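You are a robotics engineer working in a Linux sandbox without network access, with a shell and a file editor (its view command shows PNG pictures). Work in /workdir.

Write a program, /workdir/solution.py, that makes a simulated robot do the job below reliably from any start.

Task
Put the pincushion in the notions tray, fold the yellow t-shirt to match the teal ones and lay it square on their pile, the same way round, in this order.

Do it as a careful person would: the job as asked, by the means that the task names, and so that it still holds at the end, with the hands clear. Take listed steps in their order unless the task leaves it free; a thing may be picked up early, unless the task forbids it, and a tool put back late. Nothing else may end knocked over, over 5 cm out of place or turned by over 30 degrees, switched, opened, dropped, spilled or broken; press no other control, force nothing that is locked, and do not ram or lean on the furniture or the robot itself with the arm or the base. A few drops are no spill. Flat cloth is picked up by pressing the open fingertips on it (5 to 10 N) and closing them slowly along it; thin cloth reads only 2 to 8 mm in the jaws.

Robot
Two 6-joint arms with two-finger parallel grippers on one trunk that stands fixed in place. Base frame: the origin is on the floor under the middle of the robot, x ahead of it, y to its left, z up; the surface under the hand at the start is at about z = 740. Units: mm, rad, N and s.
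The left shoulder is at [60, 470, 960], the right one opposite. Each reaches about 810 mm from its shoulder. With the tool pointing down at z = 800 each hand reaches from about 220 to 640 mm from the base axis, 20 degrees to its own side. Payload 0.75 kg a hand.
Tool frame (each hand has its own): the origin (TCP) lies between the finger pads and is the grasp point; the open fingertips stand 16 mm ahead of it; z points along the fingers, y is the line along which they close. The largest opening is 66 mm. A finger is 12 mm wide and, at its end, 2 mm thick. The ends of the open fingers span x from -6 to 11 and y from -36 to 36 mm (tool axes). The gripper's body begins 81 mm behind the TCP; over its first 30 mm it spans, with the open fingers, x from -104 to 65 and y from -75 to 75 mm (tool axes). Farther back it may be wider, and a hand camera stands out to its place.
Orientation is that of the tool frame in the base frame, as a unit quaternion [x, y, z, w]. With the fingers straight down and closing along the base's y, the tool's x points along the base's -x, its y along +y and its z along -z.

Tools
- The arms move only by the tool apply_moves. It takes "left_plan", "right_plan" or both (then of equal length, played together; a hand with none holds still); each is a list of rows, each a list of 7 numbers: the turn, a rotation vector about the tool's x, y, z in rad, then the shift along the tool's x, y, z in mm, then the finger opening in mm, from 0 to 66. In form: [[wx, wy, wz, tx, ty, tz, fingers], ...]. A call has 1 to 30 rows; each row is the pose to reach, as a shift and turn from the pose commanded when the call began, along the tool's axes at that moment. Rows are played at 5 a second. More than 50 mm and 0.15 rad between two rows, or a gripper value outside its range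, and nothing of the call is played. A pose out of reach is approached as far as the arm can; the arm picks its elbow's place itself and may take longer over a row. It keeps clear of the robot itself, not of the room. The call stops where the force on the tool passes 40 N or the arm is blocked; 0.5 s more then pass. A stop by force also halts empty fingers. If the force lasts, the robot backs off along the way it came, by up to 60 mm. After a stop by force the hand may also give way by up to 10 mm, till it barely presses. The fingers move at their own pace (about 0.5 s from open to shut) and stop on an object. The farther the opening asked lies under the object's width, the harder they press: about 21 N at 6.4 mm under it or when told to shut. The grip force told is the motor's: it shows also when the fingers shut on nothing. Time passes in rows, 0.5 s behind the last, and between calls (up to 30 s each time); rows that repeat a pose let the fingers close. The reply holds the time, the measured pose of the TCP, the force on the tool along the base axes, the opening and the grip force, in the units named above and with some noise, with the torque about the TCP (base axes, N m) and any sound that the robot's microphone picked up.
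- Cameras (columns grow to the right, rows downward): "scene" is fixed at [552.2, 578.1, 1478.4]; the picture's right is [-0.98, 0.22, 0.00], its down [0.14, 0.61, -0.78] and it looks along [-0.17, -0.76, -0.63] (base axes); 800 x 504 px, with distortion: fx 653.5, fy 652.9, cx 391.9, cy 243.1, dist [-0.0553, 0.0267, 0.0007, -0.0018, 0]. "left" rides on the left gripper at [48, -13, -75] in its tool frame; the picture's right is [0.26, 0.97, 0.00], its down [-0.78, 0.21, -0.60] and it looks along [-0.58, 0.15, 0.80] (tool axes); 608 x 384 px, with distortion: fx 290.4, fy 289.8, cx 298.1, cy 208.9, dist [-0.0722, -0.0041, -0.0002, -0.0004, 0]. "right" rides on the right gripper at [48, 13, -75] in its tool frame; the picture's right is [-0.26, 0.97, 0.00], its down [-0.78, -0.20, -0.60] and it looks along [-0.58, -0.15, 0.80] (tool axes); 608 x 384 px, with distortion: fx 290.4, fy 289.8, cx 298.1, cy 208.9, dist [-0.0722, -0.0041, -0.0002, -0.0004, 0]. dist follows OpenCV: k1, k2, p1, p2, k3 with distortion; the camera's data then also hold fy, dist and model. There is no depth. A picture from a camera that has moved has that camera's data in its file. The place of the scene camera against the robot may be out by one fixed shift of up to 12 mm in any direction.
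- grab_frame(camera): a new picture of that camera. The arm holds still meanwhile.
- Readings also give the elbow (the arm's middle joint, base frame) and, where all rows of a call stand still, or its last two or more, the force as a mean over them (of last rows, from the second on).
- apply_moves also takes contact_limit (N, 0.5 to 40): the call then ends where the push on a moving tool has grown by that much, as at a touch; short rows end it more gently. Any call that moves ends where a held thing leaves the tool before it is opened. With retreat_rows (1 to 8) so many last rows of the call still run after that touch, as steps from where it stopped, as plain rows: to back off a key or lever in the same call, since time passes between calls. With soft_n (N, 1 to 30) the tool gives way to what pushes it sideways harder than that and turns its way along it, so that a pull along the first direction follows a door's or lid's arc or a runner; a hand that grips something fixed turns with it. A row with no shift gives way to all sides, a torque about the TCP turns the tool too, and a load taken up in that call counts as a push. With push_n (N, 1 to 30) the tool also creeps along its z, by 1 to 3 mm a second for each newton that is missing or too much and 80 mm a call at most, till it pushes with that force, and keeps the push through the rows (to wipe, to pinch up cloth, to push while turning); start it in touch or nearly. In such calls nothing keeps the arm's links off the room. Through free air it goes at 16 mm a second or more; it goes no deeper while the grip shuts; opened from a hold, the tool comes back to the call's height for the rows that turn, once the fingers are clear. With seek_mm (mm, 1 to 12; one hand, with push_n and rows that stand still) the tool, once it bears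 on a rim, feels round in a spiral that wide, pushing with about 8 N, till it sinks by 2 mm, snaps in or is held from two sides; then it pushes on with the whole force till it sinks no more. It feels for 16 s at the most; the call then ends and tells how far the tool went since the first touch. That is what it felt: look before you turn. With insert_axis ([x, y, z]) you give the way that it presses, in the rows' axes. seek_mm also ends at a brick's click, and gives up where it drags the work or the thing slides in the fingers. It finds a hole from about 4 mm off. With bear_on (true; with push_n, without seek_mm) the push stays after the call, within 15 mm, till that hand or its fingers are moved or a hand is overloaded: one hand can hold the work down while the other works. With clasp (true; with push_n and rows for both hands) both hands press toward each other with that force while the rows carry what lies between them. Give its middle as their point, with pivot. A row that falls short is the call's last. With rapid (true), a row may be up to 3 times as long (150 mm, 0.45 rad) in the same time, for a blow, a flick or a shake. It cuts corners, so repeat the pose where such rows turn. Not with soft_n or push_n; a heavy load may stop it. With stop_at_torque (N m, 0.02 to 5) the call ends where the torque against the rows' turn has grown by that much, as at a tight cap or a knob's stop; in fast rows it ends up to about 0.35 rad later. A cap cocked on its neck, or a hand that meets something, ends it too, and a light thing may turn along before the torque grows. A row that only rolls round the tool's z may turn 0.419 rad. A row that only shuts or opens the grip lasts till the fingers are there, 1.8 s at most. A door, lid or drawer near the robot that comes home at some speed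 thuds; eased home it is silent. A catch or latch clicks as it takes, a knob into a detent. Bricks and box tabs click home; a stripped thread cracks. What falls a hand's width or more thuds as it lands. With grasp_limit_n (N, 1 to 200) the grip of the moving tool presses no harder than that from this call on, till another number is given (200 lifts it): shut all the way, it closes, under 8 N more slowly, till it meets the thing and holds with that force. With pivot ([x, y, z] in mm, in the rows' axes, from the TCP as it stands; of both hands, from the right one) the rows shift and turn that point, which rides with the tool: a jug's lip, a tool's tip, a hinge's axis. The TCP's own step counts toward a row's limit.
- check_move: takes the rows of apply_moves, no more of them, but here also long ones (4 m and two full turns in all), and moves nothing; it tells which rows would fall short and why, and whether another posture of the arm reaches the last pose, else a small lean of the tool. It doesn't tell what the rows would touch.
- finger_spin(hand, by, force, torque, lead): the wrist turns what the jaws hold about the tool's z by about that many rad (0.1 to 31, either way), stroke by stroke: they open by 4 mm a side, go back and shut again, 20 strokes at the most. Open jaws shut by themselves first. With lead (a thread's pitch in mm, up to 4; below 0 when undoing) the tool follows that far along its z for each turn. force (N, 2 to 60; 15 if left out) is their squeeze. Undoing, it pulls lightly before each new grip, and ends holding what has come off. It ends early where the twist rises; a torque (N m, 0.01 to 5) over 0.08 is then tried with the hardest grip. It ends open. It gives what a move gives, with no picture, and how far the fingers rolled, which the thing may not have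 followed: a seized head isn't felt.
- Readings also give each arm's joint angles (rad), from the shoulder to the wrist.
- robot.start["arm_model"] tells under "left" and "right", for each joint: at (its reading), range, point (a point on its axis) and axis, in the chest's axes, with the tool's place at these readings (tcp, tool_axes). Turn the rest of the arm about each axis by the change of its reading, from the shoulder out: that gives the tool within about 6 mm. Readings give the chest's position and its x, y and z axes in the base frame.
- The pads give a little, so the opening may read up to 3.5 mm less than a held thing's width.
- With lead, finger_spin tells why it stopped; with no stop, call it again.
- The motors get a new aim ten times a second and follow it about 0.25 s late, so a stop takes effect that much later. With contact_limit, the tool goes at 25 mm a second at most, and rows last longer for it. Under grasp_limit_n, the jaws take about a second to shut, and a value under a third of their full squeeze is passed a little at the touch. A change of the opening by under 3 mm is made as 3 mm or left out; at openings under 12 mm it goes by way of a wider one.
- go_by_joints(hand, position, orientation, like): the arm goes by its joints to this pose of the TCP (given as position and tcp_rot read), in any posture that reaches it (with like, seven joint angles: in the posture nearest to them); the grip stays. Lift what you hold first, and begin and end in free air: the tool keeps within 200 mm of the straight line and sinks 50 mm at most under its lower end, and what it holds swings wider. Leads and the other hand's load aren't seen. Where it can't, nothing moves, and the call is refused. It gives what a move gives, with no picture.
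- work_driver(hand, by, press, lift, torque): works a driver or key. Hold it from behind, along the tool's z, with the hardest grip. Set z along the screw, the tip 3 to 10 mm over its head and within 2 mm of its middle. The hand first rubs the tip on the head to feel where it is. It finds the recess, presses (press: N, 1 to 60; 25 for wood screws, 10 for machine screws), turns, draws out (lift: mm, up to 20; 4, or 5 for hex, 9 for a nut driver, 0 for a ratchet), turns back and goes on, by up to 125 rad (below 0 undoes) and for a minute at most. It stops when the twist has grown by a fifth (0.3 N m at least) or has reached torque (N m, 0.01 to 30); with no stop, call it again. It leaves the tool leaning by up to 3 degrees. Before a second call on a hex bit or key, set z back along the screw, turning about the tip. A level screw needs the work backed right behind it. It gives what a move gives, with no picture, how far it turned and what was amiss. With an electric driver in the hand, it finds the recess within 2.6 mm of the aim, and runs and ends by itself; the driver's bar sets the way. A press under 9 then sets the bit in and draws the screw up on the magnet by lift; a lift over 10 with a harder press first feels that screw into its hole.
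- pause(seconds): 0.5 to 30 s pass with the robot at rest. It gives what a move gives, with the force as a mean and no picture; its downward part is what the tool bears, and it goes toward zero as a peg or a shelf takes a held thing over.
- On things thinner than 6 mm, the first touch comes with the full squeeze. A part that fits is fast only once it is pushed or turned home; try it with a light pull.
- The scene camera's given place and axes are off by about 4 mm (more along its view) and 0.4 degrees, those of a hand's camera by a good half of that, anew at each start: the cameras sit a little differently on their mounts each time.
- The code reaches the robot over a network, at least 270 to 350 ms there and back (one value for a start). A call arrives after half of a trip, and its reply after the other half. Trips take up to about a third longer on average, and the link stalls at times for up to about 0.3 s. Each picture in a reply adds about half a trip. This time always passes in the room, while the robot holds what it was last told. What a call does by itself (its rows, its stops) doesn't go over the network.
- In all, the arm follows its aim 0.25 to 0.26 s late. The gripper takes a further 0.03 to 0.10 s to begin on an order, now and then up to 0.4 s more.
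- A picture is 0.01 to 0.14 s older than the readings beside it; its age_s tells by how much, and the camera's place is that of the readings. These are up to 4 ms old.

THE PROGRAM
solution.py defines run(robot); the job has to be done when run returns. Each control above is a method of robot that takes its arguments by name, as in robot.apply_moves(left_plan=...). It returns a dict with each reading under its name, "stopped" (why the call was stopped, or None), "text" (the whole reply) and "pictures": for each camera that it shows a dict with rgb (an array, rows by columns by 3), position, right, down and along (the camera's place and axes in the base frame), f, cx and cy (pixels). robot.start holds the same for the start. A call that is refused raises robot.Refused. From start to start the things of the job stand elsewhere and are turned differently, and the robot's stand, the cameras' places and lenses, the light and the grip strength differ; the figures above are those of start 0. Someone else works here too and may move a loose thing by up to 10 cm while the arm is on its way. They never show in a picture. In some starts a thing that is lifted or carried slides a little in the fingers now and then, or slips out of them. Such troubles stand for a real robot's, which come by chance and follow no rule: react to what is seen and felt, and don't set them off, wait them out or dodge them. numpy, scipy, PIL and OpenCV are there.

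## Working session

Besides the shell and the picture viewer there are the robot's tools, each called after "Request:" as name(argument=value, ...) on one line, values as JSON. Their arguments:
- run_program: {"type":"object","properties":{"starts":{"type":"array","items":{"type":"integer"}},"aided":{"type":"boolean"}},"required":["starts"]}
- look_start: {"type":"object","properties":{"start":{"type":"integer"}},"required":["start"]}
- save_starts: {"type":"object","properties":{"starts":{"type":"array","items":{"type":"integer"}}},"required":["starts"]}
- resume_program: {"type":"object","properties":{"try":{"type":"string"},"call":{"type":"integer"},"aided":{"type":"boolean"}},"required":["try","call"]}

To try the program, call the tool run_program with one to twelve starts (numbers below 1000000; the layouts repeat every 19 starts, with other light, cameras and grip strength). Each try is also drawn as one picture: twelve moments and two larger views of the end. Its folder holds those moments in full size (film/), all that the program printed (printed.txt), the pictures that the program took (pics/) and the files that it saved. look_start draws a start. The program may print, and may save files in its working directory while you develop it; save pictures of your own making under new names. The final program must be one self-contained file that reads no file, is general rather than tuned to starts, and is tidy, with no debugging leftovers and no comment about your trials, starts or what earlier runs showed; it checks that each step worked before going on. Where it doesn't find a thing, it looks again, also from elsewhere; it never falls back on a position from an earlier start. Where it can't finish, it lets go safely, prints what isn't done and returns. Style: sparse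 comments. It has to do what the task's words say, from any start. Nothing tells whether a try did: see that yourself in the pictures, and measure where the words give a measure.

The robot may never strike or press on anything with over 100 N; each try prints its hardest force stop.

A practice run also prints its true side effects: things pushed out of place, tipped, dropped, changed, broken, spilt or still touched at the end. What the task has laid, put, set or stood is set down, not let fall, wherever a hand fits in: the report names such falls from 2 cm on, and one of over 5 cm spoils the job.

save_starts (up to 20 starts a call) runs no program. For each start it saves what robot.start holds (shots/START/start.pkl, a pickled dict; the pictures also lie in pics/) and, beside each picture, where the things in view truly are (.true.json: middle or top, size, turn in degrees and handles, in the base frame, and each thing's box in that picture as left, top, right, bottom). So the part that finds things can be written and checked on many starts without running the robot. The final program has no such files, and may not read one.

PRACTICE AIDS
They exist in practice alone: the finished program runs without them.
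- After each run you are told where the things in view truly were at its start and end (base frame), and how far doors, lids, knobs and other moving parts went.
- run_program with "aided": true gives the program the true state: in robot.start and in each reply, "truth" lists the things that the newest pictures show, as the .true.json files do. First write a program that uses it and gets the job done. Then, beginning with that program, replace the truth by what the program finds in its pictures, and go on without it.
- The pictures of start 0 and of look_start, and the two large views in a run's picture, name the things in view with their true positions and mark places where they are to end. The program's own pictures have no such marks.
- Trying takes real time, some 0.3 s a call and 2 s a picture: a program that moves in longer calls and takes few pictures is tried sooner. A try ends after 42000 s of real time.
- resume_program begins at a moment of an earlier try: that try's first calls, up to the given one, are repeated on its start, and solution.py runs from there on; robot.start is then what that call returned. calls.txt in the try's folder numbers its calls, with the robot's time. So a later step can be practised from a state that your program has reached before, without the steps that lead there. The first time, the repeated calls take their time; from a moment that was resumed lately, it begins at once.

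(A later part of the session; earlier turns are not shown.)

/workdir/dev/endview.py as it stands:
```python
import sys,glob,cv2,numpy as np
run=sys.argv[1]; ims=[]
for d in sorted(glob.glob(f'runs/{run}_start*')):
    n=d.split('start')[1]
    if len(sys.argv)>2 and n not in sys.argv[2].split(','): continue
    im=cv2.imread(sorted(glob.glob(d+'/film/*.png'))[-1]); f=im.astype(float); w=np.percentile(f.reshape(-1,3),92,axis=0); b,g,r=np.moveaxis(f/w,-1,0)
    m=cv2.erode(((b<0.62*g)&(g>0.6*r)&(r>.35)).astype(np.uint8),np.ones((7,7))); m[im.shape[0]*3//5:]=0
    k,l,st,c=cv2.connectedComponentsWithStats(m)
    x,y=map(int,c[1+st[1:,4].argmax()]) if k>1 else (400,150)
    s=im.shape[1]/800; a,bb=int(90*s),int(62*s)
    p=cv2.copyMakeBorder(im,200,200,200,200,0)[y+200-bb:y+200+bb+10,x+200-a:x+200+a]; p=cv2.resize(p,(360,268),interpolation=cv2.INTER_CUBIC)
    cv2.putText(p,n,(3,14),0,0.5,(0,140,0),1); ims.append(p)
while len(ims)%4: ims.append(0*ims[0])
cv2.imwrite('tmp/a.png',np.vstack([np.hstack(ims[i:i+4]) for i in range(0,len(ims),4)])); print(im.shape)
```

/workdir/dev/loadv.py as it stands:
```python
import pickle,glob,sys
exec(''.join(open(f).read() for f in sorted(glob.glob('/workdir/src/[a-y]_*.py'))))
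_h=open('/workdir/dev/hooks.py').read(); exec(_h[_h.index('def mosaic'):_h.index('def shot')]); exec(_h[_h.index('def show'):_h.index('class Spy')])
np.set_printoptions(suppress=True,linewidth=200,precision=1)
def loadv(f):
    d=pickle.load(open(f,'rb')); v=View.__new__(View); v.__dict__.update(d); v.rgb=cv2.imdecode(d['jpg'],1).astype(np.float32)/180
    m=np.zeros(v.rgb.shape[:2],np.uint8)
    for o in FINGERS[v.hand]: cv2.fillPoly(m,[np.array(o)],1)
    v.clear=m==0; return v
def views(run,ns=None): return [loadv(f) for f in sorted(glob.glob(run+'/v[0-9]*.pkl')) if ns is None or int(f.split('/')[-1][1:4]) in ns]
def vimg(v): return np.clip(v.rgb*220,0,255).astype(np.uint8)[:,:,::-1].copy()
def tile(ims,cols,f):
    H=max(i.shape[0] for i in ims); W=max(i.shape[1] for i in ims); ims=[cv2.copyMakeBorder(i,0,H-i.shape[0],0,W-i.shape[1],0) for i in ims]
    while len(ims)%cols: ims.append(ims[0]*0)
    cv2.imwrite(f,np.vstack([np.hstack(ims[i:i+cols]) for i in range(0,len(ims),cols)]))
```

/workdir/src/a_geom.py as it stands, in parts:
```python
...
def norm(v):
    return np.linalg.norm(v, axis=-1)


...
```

View /workdir/tmp/e0.png

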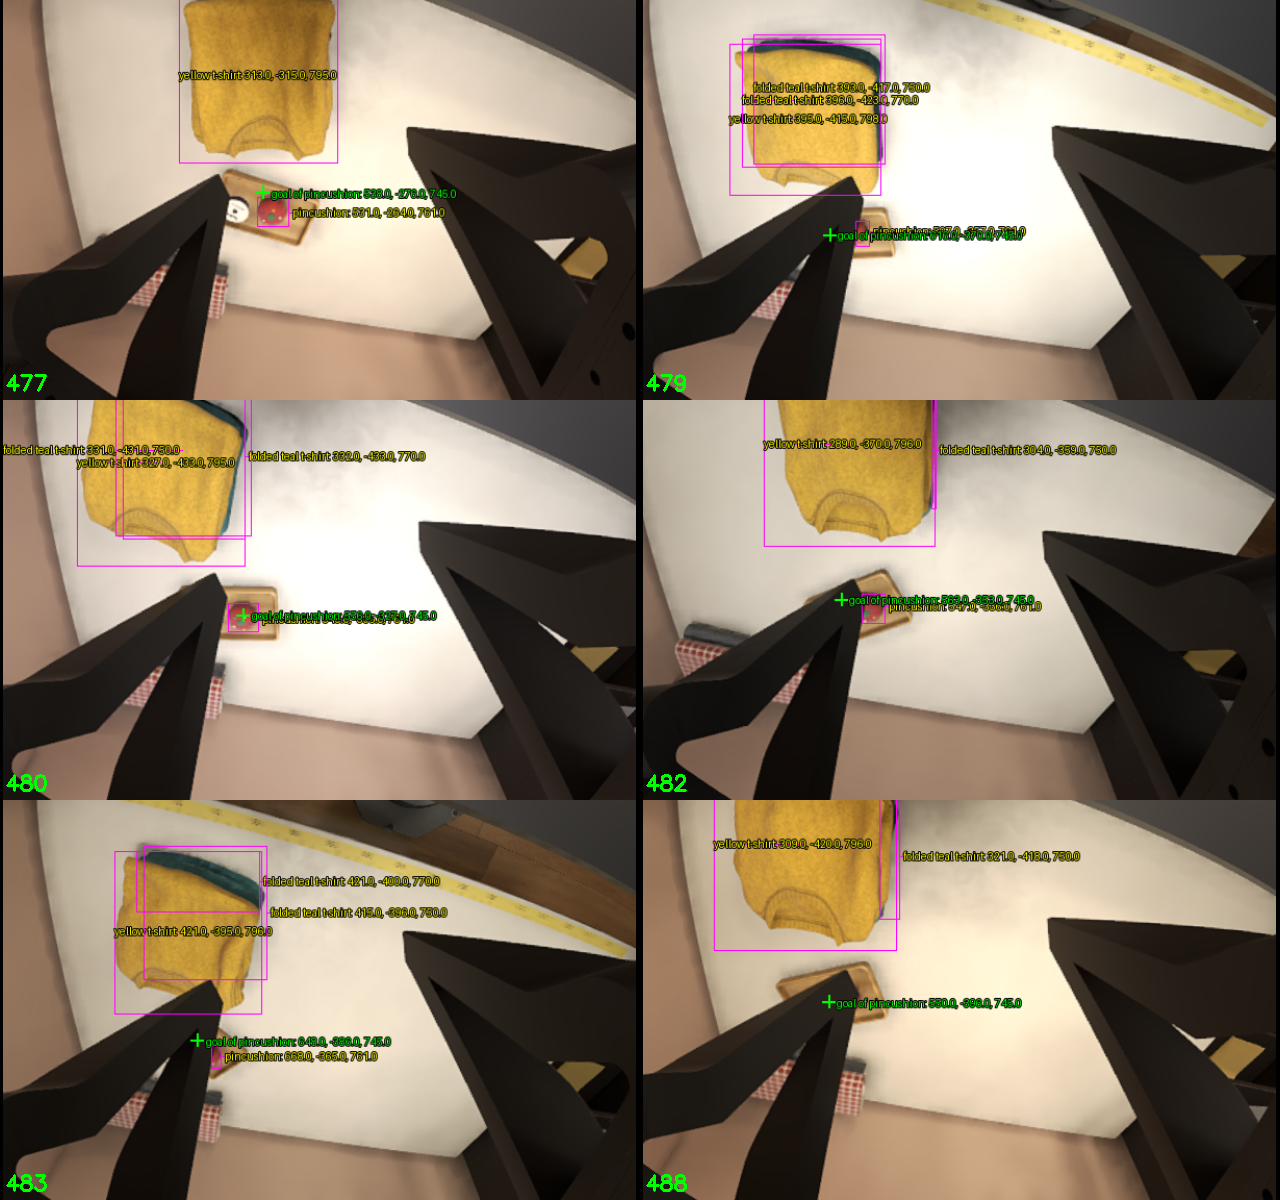

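View /workdir/tmp/e1.png

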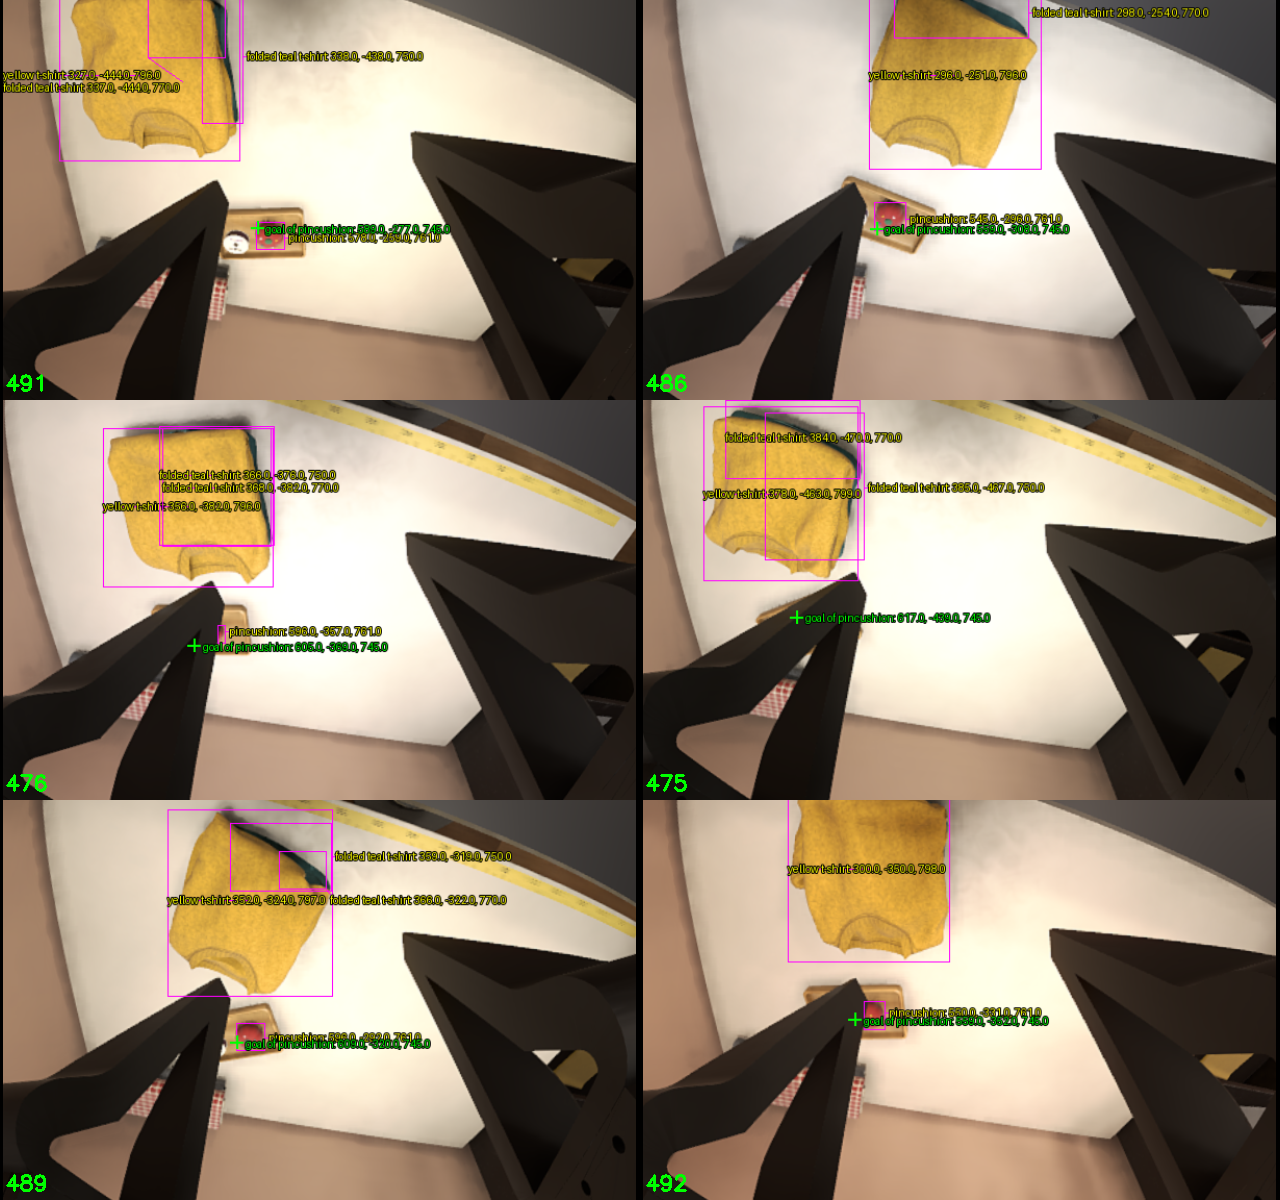

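```bash
cd /workdir && cat > tmp/true039.py <<'E'
# 491: no true start pose of the pile was reported
T={477:((327,-316),(323,-320),(322,-321,-78),(321,-315),(313,-315),(408,-294)),
479:((398,-421),(393,-425),(396,-423,-83),(393,-417),(395,-415),(497,-420)),
480:((332,-437),(325,-443),(332,-433,-97),(331,-431),(327,-433),(426,-445)),
482:((302,-362),(298,-367),(303,-363,-81),(304,-359),(289,-370),(403,-370)),
483:((425,-396),(419,-403),(421,-400,-96),(415,-396),(421,-395),(522,-426)),
488:((316,-424),(312,-431),(321,-420,-91),(321,-418),(309,-420),(418,-428)),
491:((337,-444),(338,-438),(337,-444,-79),(338,-438),(327,-444),(426,-426)),
486:((299,-260),(295,-267),(298,-254,-92),(300,-252),(296,-251),(394,-265)),
476:((365,-385),(362,-389),(368,-382,-72),(366,-376),(356,-382),(451,-340)),
475:((393,-470),(385,-476),(384,-470,-102),(385,-467),(378,-463),(472,-493)),
489:((375,-326),(366,-332),(366,-322,-105),(359,-319),(352,-324),(462,-347)),
492:((314,-347),(309,-352),(315,-343,-80),(322,-336),(300,-350),(410,-333))}
E
python3 - <<'E'
import numpy as np
exec(open('tmp/true039.py').read())
for n,(a,b,t,l,y,k) in T.items():
    th=np.radians(t[2]+90); R=np.array([[np.cos(th),np.sin(th)],[-np.sin(th),np.cos(th)]])
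    print(n,'mid',(R@(np.array(y)-t[:2])).round(),'neck',(R@(np.array(k)-t[:2])).round(),'pile moved',round(np.linalg.norm(np.array(t[:2])-a)),round(np.linalg.norm(np.array(l)-b)))
E
head -30 runs/039_start475/calls.txt; cat src/z_run.py
```

```text
477 mid [-8.  8.] neck [90.  9.] pile moved 7 5
479 mid [-0.  8.] neck [101.  -9.] pile moved 3 8
480 mid [-5. -1.] neck [95. -0.] pile moved 4 13
482 mid [-15.  -5.] neck [ 98. -23.] pile moved 1 10
483 mid [-1.  5.] neck [103. -15.] pile moved 6 8
488 mid [-12.  -0.] neck [97. -6.] pile moved 6 16
491 mid [-10.   2.] neck [91.  1.] pile moved 0 0
486 mid [-2.  3.] neck [96. -8.] pile moved 6 16
476 mid [-11.   4.] neck [92. 14.] pile moved 4 14
475 mid [-7.  6.] neck [91. -4.] pile moved 9 9
489 mid [-13.  -6.] neck [99.  1.] pile moved 10 15
492 mid [-16.  -4.] neck [95. -7.] pile moved 4 21
1 1.9 s apply_moves
2 2.9 s go_by_joints
3 4.0 s go_by_joints
4 6.0 s apply_moves
5 6.3 s grab_frame
6 8.5 s apply_moves
7 8.8 s grab_frame
8 12.2 s apply_moves
9 12.5 s grab_frame
10 15.1 s apply_moves
11 15.4 s grab_frame
12 18.8 s apply_moves
13 19.1 s grab_frame
14 21.8 s apply_moves
15 23.4 s apply_moves
16 23.7 s grab_frame
17 26.7 s apply_moves
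18 27.0 s grab_frame
19 29.2 s apply_moves
20 29.5 s grab_frame
21 34.1 s apply_moves
22 34.4 s grab_frame
23 36.8 s apply_moves
24 37.1 s grab_frame
25 39.9 s apply_moves
26 40.2 s grab_frame
27 42.6 s apply_moves
28 45.6 s apply_moves
29 45.9 s grab_frame
30 46.4 s grab_frame
def run(robot):
    job = Job(robot)
    to_do = ["the pincushion is not in the tray", "the yellow t-shirt is not folded neatly on the pile in its place"]
    try:
        job.survey()
        job.put_cushion_away()
        to_do.pop(0)
        job.stack_shirt()
        print("Done: the pincushion is in the tray, and the yellow t-shirt is folded on the pile.")
    except (Failed, robot.Refused) as reason:
        print(f"Not done: {'; '.join(to_do)} ({reason}).")
    try:
        job.let_go()
    except (Failed, robot.Refused) as reason:
        print(f"The hands could not be taken away ({reason}).")
```

```bash
cd /workdir && ls src && sed -n 690,830p solution.py
```

```text
a_geom.py
b_view.py
c_rig.py
d_map.py
e_shirt.py
f_job.py
z_run.py
            along = length * np.linspace(-0.42, 0.42, 30)
            bulge = lookup(self.depth, edge.point(along))
            uneven = np.abs(np.polyval(np.polyfit(along, bulge, 2), along) - bulge).max()
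            behind = lookup(self.mask, edge.point(along[:, None], np.arange(25, 80, 10)))
            beside = lookup(self.mask, edge.point(np.array([[-1], [1]]) * (length / 2 + 45), np.arange(0, 50, 10)))
            stitching = lookup(seams, edge.point(along[:, None], np.arange(7, 17, 2) - bulge[:, None])).max(axis=1)
            if (-24 < bulge.min() and bulge.max() < roundest and uneven < 9 and behind.mean() > 0.93
                    and beside.mean() < 0.15 and (np.percentile(stitching, [20, 50]) > [0.016, 0.027]).all()):
                edges.append((a, b))
        return max(edges, key=lambda edge: norm(edge[0] - edge[1]), default=None)

    def fit(self, points, frame):
        """The frame near the given one that brings the points onto the outline, and how far they miss it."""
        along, across = np.array(points, float).T

        def moved(x):
            return Box(frame.centre + x[:2], toward(heading(frame.axis) + x[2] / 3))

        fit = optimize.least_squares(lambda x: lookup(self.depth, moved(x).point(along, across)), np.zeros(3),
                                     loss="soft_l1", f_scale=5, x_scale=10, max_nfev=25)
        return moved(fit.x), np.sqrt((fit.fun ** 2).mean())

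    def flat(self):
        """The frame at the collar if the shirt lies spread out, else None."""
        if area(self.mask) < 0.8 * HEM_WIDTH * SHIRT_LENGTH:
            return None
        middle, points = GRID[self.mask].mean(axis=0), NECKLINE + flank("left") + flank("right")
        frame, miss = min((self.fit(points, Box(middle + 175 * toward(angle), toward(angle)))
                           for angle in range(0, 360, 30)), key=lambda found: found[1])
        body = lookup(self.mask, frame.point(np.arange(-325, -55, 10)[:, None], np.arange(-115, 116, 10)))
        return frame if miss < 9 and body.mean() > 0.985 else None

    def full_length(self, frame):
        return np.ptp(self.extent(frame)[:, 0]) > SHIRT_LENGTH - 8

    def roughness(self, frame):
        """The worst of the spread shirt's faults, each as a share of what a good fold bears."""
        left, right = frame.local(np.array(self.outermost(frame, -1, 1)))
        narrowest = np.diff(self.span(frame, np.arange(-340, -190, 20))).min()
        return max(self.wrinkles(frame) / 0.035, (HEM_WIDTH - narrowest) / 16, abs(left[0] - right[0]) / 14,
                   abs(heading(frame.axis)) / 6)

    def wrinkles(self, frame):
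        """The contrast of the deepest creases in the spread shirt's body."""
        grid, depths = frame.point(np.arange(-335, -90, CELL)[:, None], np.arange(-115, 116, CELL)), []
        for view in self.views:
            rgb, seen = top_down(view, 3, grid)
            shade = np.log(rgb[..., 1] + 0.05)
            ridge = cv2.GaussianBlur(shade, (0, 0), 7) - cv2.GaussianBlur(shade, (0, 0), 2)
            depths.append(ridge[grow(seen & is_yellow(*np.moveaxis(rgb, -1, 0)), -20)])
        return np.percentile(np.concatenate(depths), 99)

    def outermost(self, frame, along, across):
        """The two points of the outline that lie farthest along a direction and its mirror image."""
        rim = frame.local(self.rim)
        return tuple(self.rim[np.argmax(rim @ [along, side * across])] for side in (1, -1))

    def centred(self, frame, sides=(1, -1)):
        """The frame through the middles of the front's neck band and of the waist; None if no band shows."""
        band = self.neck_band(frame)
        if band is None:
            return None
        right, left = np.median(self.span(frame, np.arange(-300, -210, 20)), axis=0)
        across = np.mean([(left if side > 0 else right) - side * HEM_WIDTH / 2 for side in sides])
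        axis = unit(band - frame.point(-260, across))
        return Box(band + NECK_DEPTH * axis, axis)

    def span(self, frame, along, reach=6.0):
        """The right and left bounds at places along the frame."""
        rim = frame.local(self.rim)
        cuts = [rim[np.abs(rim[:, 0] - u) < reach, 1] for u in along]
        return np.array([(cut.min(), cut.max()) if len(cut) else (0, 0) for cut in cuts])

    def tucked(self, frame, sides):
        """Whether those long edges (0: right, 1: left) run where a folded shirt has them."""
        edges = np.abs(self.span(frame, np.arange(-340, -50, 20))[:, sides])
        return 48 < edges.min() and edges.max() < PILE_WIDTH / 2 + 14

    def untidiness(self, pile):
        """The worst of the folded shirt's faults on the pile, each as a share of what still looks neat."""
        bounds = self.extent(pile)
        band = self.neck_band(Box(pile.point(bounds[1, 0] - 8), pile.axis), PILE_TOP + 14)
        if band is None:
            return np.inf
        overhang = bounds * [[-1], [1]] - [PILE_LENGTH / 2, PILE_WIDTH / 2]
        gaps = 1 - area(self.mask) / np.ptp(bounds, axis=0).prod()
        dent = PILE_WIDTH / 2 - np.abs(self.span(pile, np.arange(-76, 58, 19), 3)).min()
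        # A lower layer that pokes out leaves a notch in the side.
        notch = lookup(depth_in(convex(self.mask)), self.rim)[np.abs(pile.local(self.rim)[:, 1]) > 66].max(initial=0)
        return max((overhang / [14, 10]).max(), -overhang.min() / 14, np.abs(overhang.sum(axis=0)).max() / 22,
                   gaps / 0.17, dent / 21, notch / 14, abs(pile.local(band)[1] - bounds[:, 1].mean()) / 18)

    def extent(self, frame):
        """Rows of the least and the greatest local coordinates."""
        rim = frame.local(self.rim)
        return np.array([rim.min(axis=0), rim.max(axis=0)])

    def face_up(self, frame):
        return self.neck_band(frame, contrast=0.035) is not None

    def neck_band(self, frame, height=5.0, contrast=0.022):
        """The lowest point of the front's U-shaped neck band; None where it doesn't show."""
        across = np.arange(-36, 37, 3)
        u, v = np.meshgrid(np.arange(-76, -40, 2), np.arange(-34, 35, 2))
        seams = seam_map(self.views, is_yellow, height)
        clarity = np.max([np.percentile(lookup(seams, frame.point(u[..., None] + across ** 2 / bend, v[..., None] + across)),
                                        25, axis=-1) for bend in (36, 44, 54, 66)], axis=0)
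        best = clarity.argmax()
        return frame.point(u.flat[best], v.flat[best]) if clarity.max() > contrast else None


def find_shirt(views, top):
    parts = blobs(grow(grow(footprint(views, is_yellow, 5)[0] & top, -2), 2))
    return Shirt(parts[0], views) if parts and area(parts[0]) > 8000 else None


# ---------------------------------------------------------------- the job

# Fingertip place, yaw and lean toward that yaw, for pictures of the table's borders.
SURVEY = {
    "left": [((290, 190, 1065), 0, -20), ((440, 150, 985), 10, 20), ((360, 170, 1095), -70, 5),
             ((330, 60, 950), -115, -15), ((290, -10, 965), -40, 0)],
    "right": [((320, -400, 1095), 30, -15), ((460, -330, 1135), -30, 15), ((300, -410, 985), -40, -20),
              ((330, -400, 1015), 80, -25), ((310, -120, 1055), 110, -20), ((410, -60, 965), 70, 25)],
}
OVERLOOK = {"left": way((329, 178, 1137), -3, (-18, -11), OPEN), "right": way((345, -142, 1150), -19, (-19, 21), OPEN)}
ASIDE = {hand: way((260, 260 * SIGN[hand], 1100), -30 * SIGN[hand], None, OPEN) for hand in HANDS}
CLEAR, PRESS, CLOTH = 135.0, 10.0, 3.0
LAYS = 70
# The untidiness that is put up with at each further fold.
BEARABLE = (1.0, 1.0, 1.0, 1.1, 1.2, 1.3)

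# Each side's fold line, from the middle, at the shoulder and at the hem; the folds slacken when the shirt is lifted.
FOLD_LINE = {"right": (73.0, 86.0), "left": (79.0, 81.0)}
SHOULDER_GRIP, TOP_HALF = -55.0, 194.0
FOLD_GRIP, FOLD_LEAN = 48.0, {"left": 30.0, "right": -18.0}
# Steps inward from a fold line, and heights.
SIDE_PATH = {"right": [(40, 90), (125, 180), (146, 148), (55, 55), (10, 18), (-22, 11)],
             "left": [(40, 80), (120, 158), (135, 135), (55, 55), (12, 18), (-18, 11)]}
# Places along the pile, heights and mm a row; the stroke also has the opening and a step outward.
PILE_PATH = [(111, 222, 15), (21, 150, 15), (-42, 88, 15), (-69, 60, 12)]
```

Request:
run_program(starts=[573,576,579,580,582,585,588,570,581,587])

```text
start 573: the program ran to its end; ended at 2197 s after 835 calls; force stops 0; side effects: none; picture: runs/040_start573/film.png
truly, at the start (base frame, mm): pincushion middle [307.0, 95.0, 756.0], turned -28.0 degrees; notions tray top [553.0, -401.0, 745.0], turned -57.0 degrees; yellow t-shirt middle [359.0, -178.0, 770.0], its own corners (two of the hem, then the upper outer ends) [[305.0, -195.0, 741.0], [316.0, -132.0, 741.0], [339.0, -82.0, 741.0], [404.0, -194.0, 741.0]], the middle of its top edge [346.0, -126.0, 773.0], 21% lying open; folded teal t-shirt middle [324.0, -542.0, 770.0], turned -81.0 degrees; folded teal t-shirt middle [320.0, -546.0, 750.0], turned -83.0 degrees; notions tray middle [553.0, -401.0, 751.0], turned -57.0 degrees; binding reel middle [593.0, -435.0, 753.0], turned -72.0 degrees; fabric bolt middle [750.0, -551.0, 794.0], turned -90.0 degrees
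truly, at the end (base frame, mm): pincushion middle [528.0, -382.0, 761.0], turned -85.0 degrees; notions tray top [553.0, -401.0, 745.0], turned -57.0 degrees; yellow t-shirt middle [371.0, -18.0, 755.0], its own corners (two of the hem, then the upper outer ends) [[367.0, 41.0, 742.0], [307.0, 16.0, 742.0], [367.0, -166.0, 759.0], [437.0, 68.0, 741.0]], the middle of its top edge [396.0, -26.0, 759.0], 39% lying open
Not done: the yellow t-shirt is not folded neatly on the pile in its place (the t-shirt could not be spread out).

start 576: the program ran to its end; ended at 1280 s after 497 calls; force stops 0; side effects: none; picture: runs/040_start576/film.png
truly, at the start (base frame, mm): pincushion middle [271.0, 206.0, 756.0], turned -138.0 degrees; notions tray top [606.0, -446.0, 745.0], turned -126.0 degrees; yellow t-shirt middle [382.0, -97.0, 770.0], its own corners (two of the hem, then the upper outer ends) [[332.0, -123.0, 741.0], [332.0, -59.0, 741.0], [346.0, -6.0, 741.0], [429.0, -105.0, 741.0]], the middle of its top edge [361.0, -48.0, 772.0], 22% lying open; folded teal t-shirt middle [363.0, -457.0, 770.0], turned -76.0 degrees; folded teal t-shirt middle [359.0, -462.0, 750.0], turned -79.0 degrees
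truly, at the end (base frame, mm): pincushion middle [625.0, -421.0, 761.0], turned 153.0 degrees; notions tray top [606.0, -446.0, 745.0], turned -126.0 degrees; yellow t-shirt middle [356.0, -452.0, 795.0], its own corners (two of the hem, then the upper outer ends) [[427.0, -395.0, 786.0], [436.0, -519.0, 785.0], [402.0, -442.0, 793.0], [414.0, -451.0, 805.0]], the middle of its top edge [453.0, -426.0, 782.0], 30% lying open; folded teal t-shirt middle [361.0, -455.0, 770.0], turned -78.0 degrees; folded teal t-shirt middle [367.0, -447.0, 750.0], turned -79.0 degrees
Done: the pincushion is in the tray, and the yellow t-shirt is folded on the pile.

start 579: the program ran to its end; ended at 335 s after 142 calls; force stops 0; side effects: none; picture: runs/040_start579/film.png
truly, at the start (base frame, mm): pincushion middle [258.0, 177.0, 756.0], turned 13.0 degrees; notions tray top [617.0, -445.0, 745.0], turned -96.0 degrees; yellow t-shirt middle [476.0, -86.0, 770.0], its own corners (two of the hem, then the upper outer ends) [[424.0, -109.0, 741.0], [429.0, -45.0, 741.0], [448.0, 7.0, 741.0], [522.0, -99.0, 741.0]], the middle of its top edge [459.0, -36.0, 772.0], 21% lying open; folded teal t-shirt middle [391.0, -417.0, 770.0], turned -67.0 degrees; folded teal t-shirt middle [388.0, -421.0, 750.0], turned -70.0 degrees; notions tray middle [617.0, -445.0, 751.0], turned -96.0 degrees; binding reel middle [627.0, -496.0, 753.0], turned -111.0 degrees
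truly, at the end (base frame, mm): pincushion middle [619.0, -418.0, 761.0], turned -85.0 degrees; notions tray top [618.0, -444.0, 745.0], turned -96.0 degrees; yellow t-shirt middle [381.0, -420.0, 796.0], its own corners (two of the hem, then the upper outer ends) [[426.0, -308.0, 784.0], [472.0, -443.0, 782.0], [416.0, -412.0, 798.0], [432.0, -411.0, 808.0]], the middle of its top edge [484.0, -399.0, 782.0], 31% lying open; folded teal t-shirt middle [389.0, -416.0, 770.0], turned -70.0 degrees; folded teal t-shirt middle [386.0, -410.0, 750.0], turned -70.0 degrees
Done: the pincushion is in the tray, and the yellow t-shirt is folded on the pile.

start 580: the program ran to its end; ended at 895 s after 361 calls; force stops 0; side effects: none; picture: runs/040_start580/film.png
truly, at the start (base frame, mm): pincushion middle [362.0, 216.0, 756.0], turned -34.0 degrees; notions tray top [574.0, -351.0, 745.0], turned -75.0 degrees; yellow t-shirt middle [442.0, -6.0, 770.0], its own corners (two of the hem, then the upper outer ends) [[385.0, -7.0, 741.0], [414.0, 50.0, 741.0], [451.0, 91.0, 741.0], [480.0, -35.0, 741.0]], the middle of its top edge [445.0, 47.0, 772.0], 21% lying open; folded teal t-shirt middle [354.0, -443.0, 770.0], turned -100.0 degrees; folded teal t-shirt middle [346.0, -450.0, 750.0], turned -102.0 degrees; notions tray middle [574.0, -351.0, 751.0], turned -75.0 degrees; binding reel middle [602.0, -395.0, 753.0], turned -90.0 degrees
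truly, at the end (base frame, mm): pincushion middle [571.0, -327.0, 761.0], turned -107.0 degrees; notions tray top [574.0, -350.0, 745.0], turned -75.0 degrees; yellow t-shirt middle [343.0, -440.0, 796.0], its own corners (two of the hem, then the upper outer ends) [[433.0, -400.0, 798.0], [402.0, -507.0, 789.0], [384.0, -447.0, 789.0], [393.0, -441.0, 792.0]], the middle of its top edge [442.0, -466.0, 782.0], 30% lying open; folded teal t-shirt middle [352.0, -441.0, 770.0], turned -102.0 degrees; folded teal t-shirt middle [354.0, -438.0, 750.0], turned -102.0 degrees
Done: the pincushion is in the tray, and the yellow t-shirt is folded on the pile.

start 582: the program ran to its end; ended at 359 s after 160 calls; force stops 0; side effects: none; picture: runs/040_start582/film.png
truly, at the start (base frame, mm): pincushion middle [347.0, 258.0, 756.0], turned -101.0 degrees; notions tray top [554.0, -243.0, 745.0], turned -84.0 degrees; yellow t-shirt middle [494.0, 44.0, 770.0], its own corners (two of the hem, then the upper outer ends) [[443.0, 18.0, 741.0], [444.0, 82.0, 741.0], [459.0, 135.0, 741.0], [541.0, 35.0, 741.0]], the middle of its top edge [473.0, 93.0, 773.0], 22% lying open; folded teal t-shirt middle [343.0, -369.0, 770.0], turned -91.0 degrees; folded teal t-shirt middle [337.0, -376.0, 750.0], turned -94.0 degrees; notions tray middle [554.0, -243.0, 751.0], turned -84.0 degrees; binding reel middle [574.0, -291.0, 753.0], turned -99.0 degrees
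truly, at the end (base frame, mm): pincushion middle [544.0, -236.0, 761.0], turned -169.0 degrees; notions tray top [554.0, -247.0, 745.0], turned -85.0 degrees; yellow t-shirt middle [336.0, -365.0, 795.0], its own corners (two of the hem, then the upper outer ends) [[426.0, -325.0, 789.0], [418.0, -454.0, 796.0], [368.0, -345.0, 793.0], [384.0, -388.0, 795.0]], the middle of its top edge [433.0, -363.0, 784.0], 29% lying open; folded teal t-shirt middle [341.0, -369.0, 770.0], turned -93.0 degrees; folded teal t-shirt middle [339.0, -367.0, 750.0], turned -93.0 degrees
Done: the pincushion is in the tray, and the yellow t-shirt is folded on the pile.

start 585: the program ran to its end; ended at 424 s after 176 calls; force stops 0; side effects: none; picture: runs/040_start585/film.png
truly, at the start (base frame, mm): pincushion middle [226.0, 223.0, 756.0], turned -90.0 degrees; notions tray top [567.0, -247.0, 745.0], turned -118.0 degrees; yellow t-shirt middle [343.0, -18.0, 770.0], its own corners (two of the hem, then the upper outer ends) [[286.0, -15.0, 741.0], [319.0, 40.0, 741.0], [358.0, 78.0, 741.0], [379.0, -49.0, 741.0]], the middle of its top edge [349.0, 35.0, 772.0], 21% lying open; folded teal t-shirt middle [324.0, -361.0, 770.0], turned -74.0 degrees; folded teal t-shirt middle [320.0, -365.0, 750.0], turned -76.0 degrees; notions tray middle [567.0, -247.0, 751.0], turned -118.0 degrees; binding reel middle [556.0, -299.0, 753.0], turned -133.0 degrees
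truly, at the end (base frame, mm): pincushion middle [584.0, -242.0, 761.0], turned -166.0 degrees; notions tray top [570.0, -267.0, 745.0], turned -123.0 degrees; yellow t-shirt middle [311.0, -363.0, 798.0], its own corners (two of the hem, then the upper outer ends) [[345.0, -326.0, 782.0], [384.0, -389.0, 784.0], [352.0, -369.0, 803.0], [342.0, -308.0, 799.0]], the middle of its top edge [414.0, -346.0, 783.0], 29% lying open; folded teal t-shirt middle [323.0, -361.0, 770.0], turned -77.0 degrees; folded teal t-shirt middle [320.0, -357.0, 750.0], turned -77.0 degrees
Done: the pincushion is in the tray, and the yellow t-shirt is folded on the pile.

start 588: the program ran to its end; ended at 424 s after 177 calls; force stops 0; side effects: none; picture: runs/040_start588/film.png
truly, at the start (base frame, mm): pincushion middle [362.0, 185.0, 756.0], turned 24.0 degrees; notions tray top [633.0, -359.0, 745.0], turned -82.0 degrees; yellow t-shirt middle [455.0, -119.0, 770.0], its own corners (two of the hem, then the upper outer ends) [[398.0, -120.0, 741.0], [427.0, -63.0, 741.0], [464.0, -22.0, 741.0], [493.0, -148.0, 741.0]], the middle of its top edge [457.0, -66.0, 772.0], 21% lying open; folded teal t-shirt middle [416.0, -344.0, 770.0], turned -94.0 degrees; folded teal t-shirt middle [409.0, -351.0, 750.0], turned -97.0 degrees; notions tray middle [633.0, -359.0, 751.0], turned -82.0 degrees
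truly, at the end (base frame, mm): pincushion middle [629.0, -333.0, 761.0], turned -50.0 degrees; notions tray top [633.0, -359.0, 745.0], turned -82.0 degrees; yellow t-shirt middle [398.0, -338.0, 798.0], its own corners (two of the hem, then the upper outer ends) [[482.0, -295.0, 791.0], [465.0, -397.0, 784.0], [426.0, -403.0, 807.0], [442.0, -341.0, 786.0]], the middle of its top edge [505.0, -351.0, 782.0], 28% lying open; folded teal t-shirt middle [409.0, -343.0, 770.0], turned -97.0 degrees; folded teal t-shirt middle [404.0, -340.0, 750.0], turned -96.0 degrees
Done: the pincushion is in the tray, and the yellow t-shirt is folded on the pile.

start 570: the program ran to its end; ended at 485 s after 201 calls; force stops 0; side effects: none; picture: runs/040_start570/film.png
truly, at the start (base frame, mm): pincushion middle [277.0, 97.0, 756.0], turned -112.0 degrees; notions tray top [617.0, -439.0, 745.0], turned -54.0 degrees; yellow t-shirt middle [506.0, -80.0, 770.0], its own corners (two of the hem, then the upper outer ends) [[451.0, -97.0, 741.0], [463.0, -34.0, 741.0], [487.0, 16.0, 741.0], [551.0, -97.0, 741.0]], the middle of its top edge [494.0, -28.0, 773.0], 22% lying open; folded teal t-shirt middle [393.0, -470.0, 770.0], turned -97.0 degrees; folded teal t-shirt middle [385.0, -476.0, 750.0], turned -100.0 degrees; notions tray middle [617.0, -439.0, 751.0], turned -54.0 degrees
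truly, at the end (base frame, mm): pincushion middle [594.0, -418.0, 761.0], turned -165.0 degrees; notions tray top [617.0, -439.0, 745.0], turned -54.0 degrees; yellow t-shirt middle [368.0, -470.0, 796.0], its own corners (two of the hem, then the upper outer ends) [[451.0, -425.0, 782.0], [433.0, -525.0, 790.0], [411.0, -489.0, 787.0], [399.0, -492.0, 797.0]], the middle of its top edge [471.0, -502.0, 782.0], 31% lying open; folded teal t-shirt middle [385.0, -470.0, 770.0], turned -102.0 degrees; folded teal t-shirt middle [378.0, -467.0, 750.0], turned -100.0 degrees
Done: the pincushion is in the tray, and the yellow t-shirt is folded on the pile.

start 581: the program ran to its end; ended at 1146 s after 458 calls; force stops 0; side effects: none; picture: runs/040_start581/film.png
truly, at the start (base frame, mm): pincushion middle [291.0, 281.0, 756.0], turned -164.0 degrees; notions tray top [559.0, -308.0, 745.0], turned -102.0 degrees; yellow t-shirt middle [370.0, -57.0, 770.0], its own corners (two of the hem, then the upper outer ends) [[317.0, -80.0, 741.0], [322.0, -16.0, 741.0], [340.0, 36.0, 741.0], [416.0, -69.0, 741.0]], the middle of its top edge [351.0, -7.0, 773.0], 22% lying open; folded teal t-shirt middle [299.0, -260.0, 770.0], turned -86.0 degrees; folded teal t-shirt middle [295.0, -267.0, 750.0], turned -89.0 degrees; notions tray middle [559.0, -308.0, 751.0], turned -102.0 degrees; binding reel middle [563.0, -360.0, 753.0], turned -117.0 degrees
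truly, at the end (base frame, mm): pincushion middle [539.0, -305.0, 761.0], turned 126.0 degrees; notions tray top [559.0, -308.0, 745.0], turned -102.0 degrees; yellow t-shirt middle [298.0, -264.0, 796.0], its own corners (two of the hem, then the upper outer ends) [[381.0, -211.0, 784.0], [374.0, -324.0, 784.0], [321.0, -239.0, 801.0], [341.0, -285.0, 811.0]], the middle of its top edge [394.0, -262.0, 783.0], 28% lying open; folded teal t-shirt middle [299.0, -256.0, 770.0], turned -89.0 degrees; folded teal t-shirt middle [303.0, -254.0, 750.0], turned -89.0 degrees
Done: the pincushion is in the tray, and the yellow t-shirt is folded on the pile.

start 587: the program ran to its end; ended at 355 s after 152 calls; force stops 0; side effects: none; picture: runs/040_start587/film.png
truly, at the start (base frame, mm): pincushion middle [318.0, 205.0, 756.0], turned 129.0 degrees; notions tray top [559.0, -352.0, 745.0], turned -74.0 degrees; yellow t-shirt middle [360.0, -60.0, 770.0], its own corners (two of the hem, then the upper outer ends) [[306.0, -78.0, 741.0], [316.0, -15.0, 741.0], [339.0, 35.0, 741.0], [405.0, -76.0, 741.0]], the middle of its top edge [346.0, -9.0, 773.0], 21% lying open; folded teal t-shirt middle [314.0, -347.0, 770.0], turned -79.0 degrees; folded teal t-shirt middle [309.0, -352.0, 750.0], turned -81.0 degrees
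truly, at the end (base frame, mm): pincushion middle [549.0, -329.0, 761.0], turned 62.0 degrees; notions tray top [559.0, -352.0, 745.0], turned -74.0 degrees; yellow t-shirt middle [313.0, -343.0, 795.0], its own corners (two of the hem, then the upper outer ends) [[399.0, -271.0, 788.0], [401.0, -404.0, 785.0], [347.0, -325.0, 788.0], [359.0, -361.0, 799.0]], the middle of its top edge [412.0, -326.0, 782.0], 29% lying open; folded teal t-shirt middle [313.0, -341.0, 770.0], turned -81.0 degrees; folded teal t-shirt middle [312.0, -336.0, 750.0], turned -81.0 degrees
Done: the pincushion is in the tray, and the yellow t-shirt is folded on the pile.
```

```bash
cd /workdir && cat > tmp/true040.py <<'E'
T={576:((363,-457),(359,-462),(361,-455,-78),(367,-447),(356,-452),(453,-426)),
579:((391,-417),(388,-421),(389,-416,-70),(386,-410),(381,-420),(484,-399)),
580:((354,-443),(346,-450),(352,-441,-102),(354,-438),(343,-440),(442,-466)),
582:((343,-369),(337,-376),(341,-369,-93),(339,-367),(336,-365),(433,-363)),
585:((324,-361),(320,-365),(323,-361,-77),(320,-357),(311,-363),(414,-346)),
588:((416,-344),(409,-351),(409,-343,-97),(404,-340),(398,-338),(505,-351)),
570:((393,-470),(385,-476),(385,-470,-102),(378,-467),(368,-470),(471,-502)),
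581:((299,-260),(295,-267),(299,-256,-89),(303,-254),(298,-264),(394,-262)),
587:((314,-347),(309,-352),(313,-341,-81),(312,-336),(313,-343),(412,-326))}
E
python3 dev/measure.py 040; cp tmp/b.png tmp/m040.png; python3 dev/endview.py 040; python3 tmp/rej2.py 040 2>&1 | grep -v Trace | head -60
```

```text
576 bias [-6.  5.] size [202. 188.] over back/right/front/left [-1.  9.  4. -1.] side min 83.0 mid [-4.  4.] neck [96.  9.] pile moved 3 17
579 bias [-0. -1.] size [205. 192.] over back/right/front/left [-1.  7.  8.  5.] side min 79.0 mid [-9. -1.] neck [ 95. -17.] pile moved 2 11
580 bias [6. 3.] size [202. 192.] over back/right/front/left [-0. 11.  3.  1.] side min 83.0 mid [-9. -1.] neck [93. -6.] pile moved 3 14
582 bias [-6. -1.] size [202. 186.] over back/right/front/left [-3.  6.  6.  0.] side min 84.0 mid [-5.  4.] neck [92. 11.] pile moved 2 9
585 bias [-3.  1.] size [208. 188.] over back/right/front/left [ 3.  9.  6. -2.] side min 77.0 mid [-12.   1.] neck [92. -6.] pile moved 1 8
588 bias [5. 3.] size [198. 186.] over back/right/front/left [-1.  0. -0.  6.] side min 83.0 mid [-12.   4.] neck [96.  4.] pile moved 7 12
570 bias [-5. -0.] size [198. 197.] over back/right/front/left [ 0. 16. -2.  1.] side min 78.0 mid [-17.  -4.] neck [ 91. -13.] pile moved 8 11
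581 bias [ 5. -1.] size [200. 185.] over back/right/front/left [-4. 12.  5. -7.] side min 73.0 mid [-1. -8.] neck [95. -8.] pile moved 4 15
587 bias [ 5. -0.] size [207. 185.] over back/right/front/left [-5.  7. 13. -2.] side min 76.0 mid [-0. -2.] neck [100.  -1.] pile moved 6 16
(400, 640, 3)
576 shirt looks 47
   1.04 over b/r/f/l [-2.  6. 14.  6.] |
   0.67 over b/r/f/l [-4.  5.  6.  5.] |
579 shirt looks 6
   1.4 over b/r/f/l [-2.  6.  6. 14.] |   0.6 over b/r/f/l [-2.  4.  6.  6.] |
580 shirt looks 29
   1.65 over b/r/f/l [-4. -4. 14. 16.] |   1.02 over b/r/f/l [-3. -2. 11.  5.] |
   1.39 over b/r/f/l [-3.  3.  1. 14.] |   0.54 over b/r/f/l [-3.  3.  4.  5.] |
582 shirt looks 9
   1.2 over b/r/f/l [-6.  6. 10. 12.] |   0.91 over b/r/f/l [-6.  6.  8.  2.] |
585 shirt looks 11
   1.3 over b/r/f/l [ 0. 13.  6. -1.] |   0.7 over b/r/f/l [0. 7. 6. 1.] |
588 shirt looks 11
   0.94 over b/r/f/l [-2.  0.  2.  9.] |   0.71 over b/r/f/l [-2.  1.  3.  3.] |
570 shirt looks 11
   1.59 over b/r/f/l [-4. 16.  1. 12.] |   1.27 over b/r/f/l [-4. 13.  1. 12.] |   1.28 over b/r/f/l [-3.  9.  2. 13.] |   0.91 over b/r/f/l [-4.  9.  2.  8.] |
581 shirt looks 42
   1.06 over b/r/f/l [-8. -3.  8. -9.] |
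   1.0 over b/r/f/l [-4. 10.  6. -4.] |   0.6 over b/r/f/l [-4.  6.  4. -6.] |
587 shirt looks 9
   1.11 over b/r/f/l [-6.  2. 16.  4.] |
  File "/workdir/tmp/rej2.py", line 23, in <module>
    tile(ims,3,'tmp/b.png')
    ~~~~^^^^^^^^^^^^^^^^^^^
  File "<string>", line 13, in tile
ValueError: max() iterable argument is empty
```

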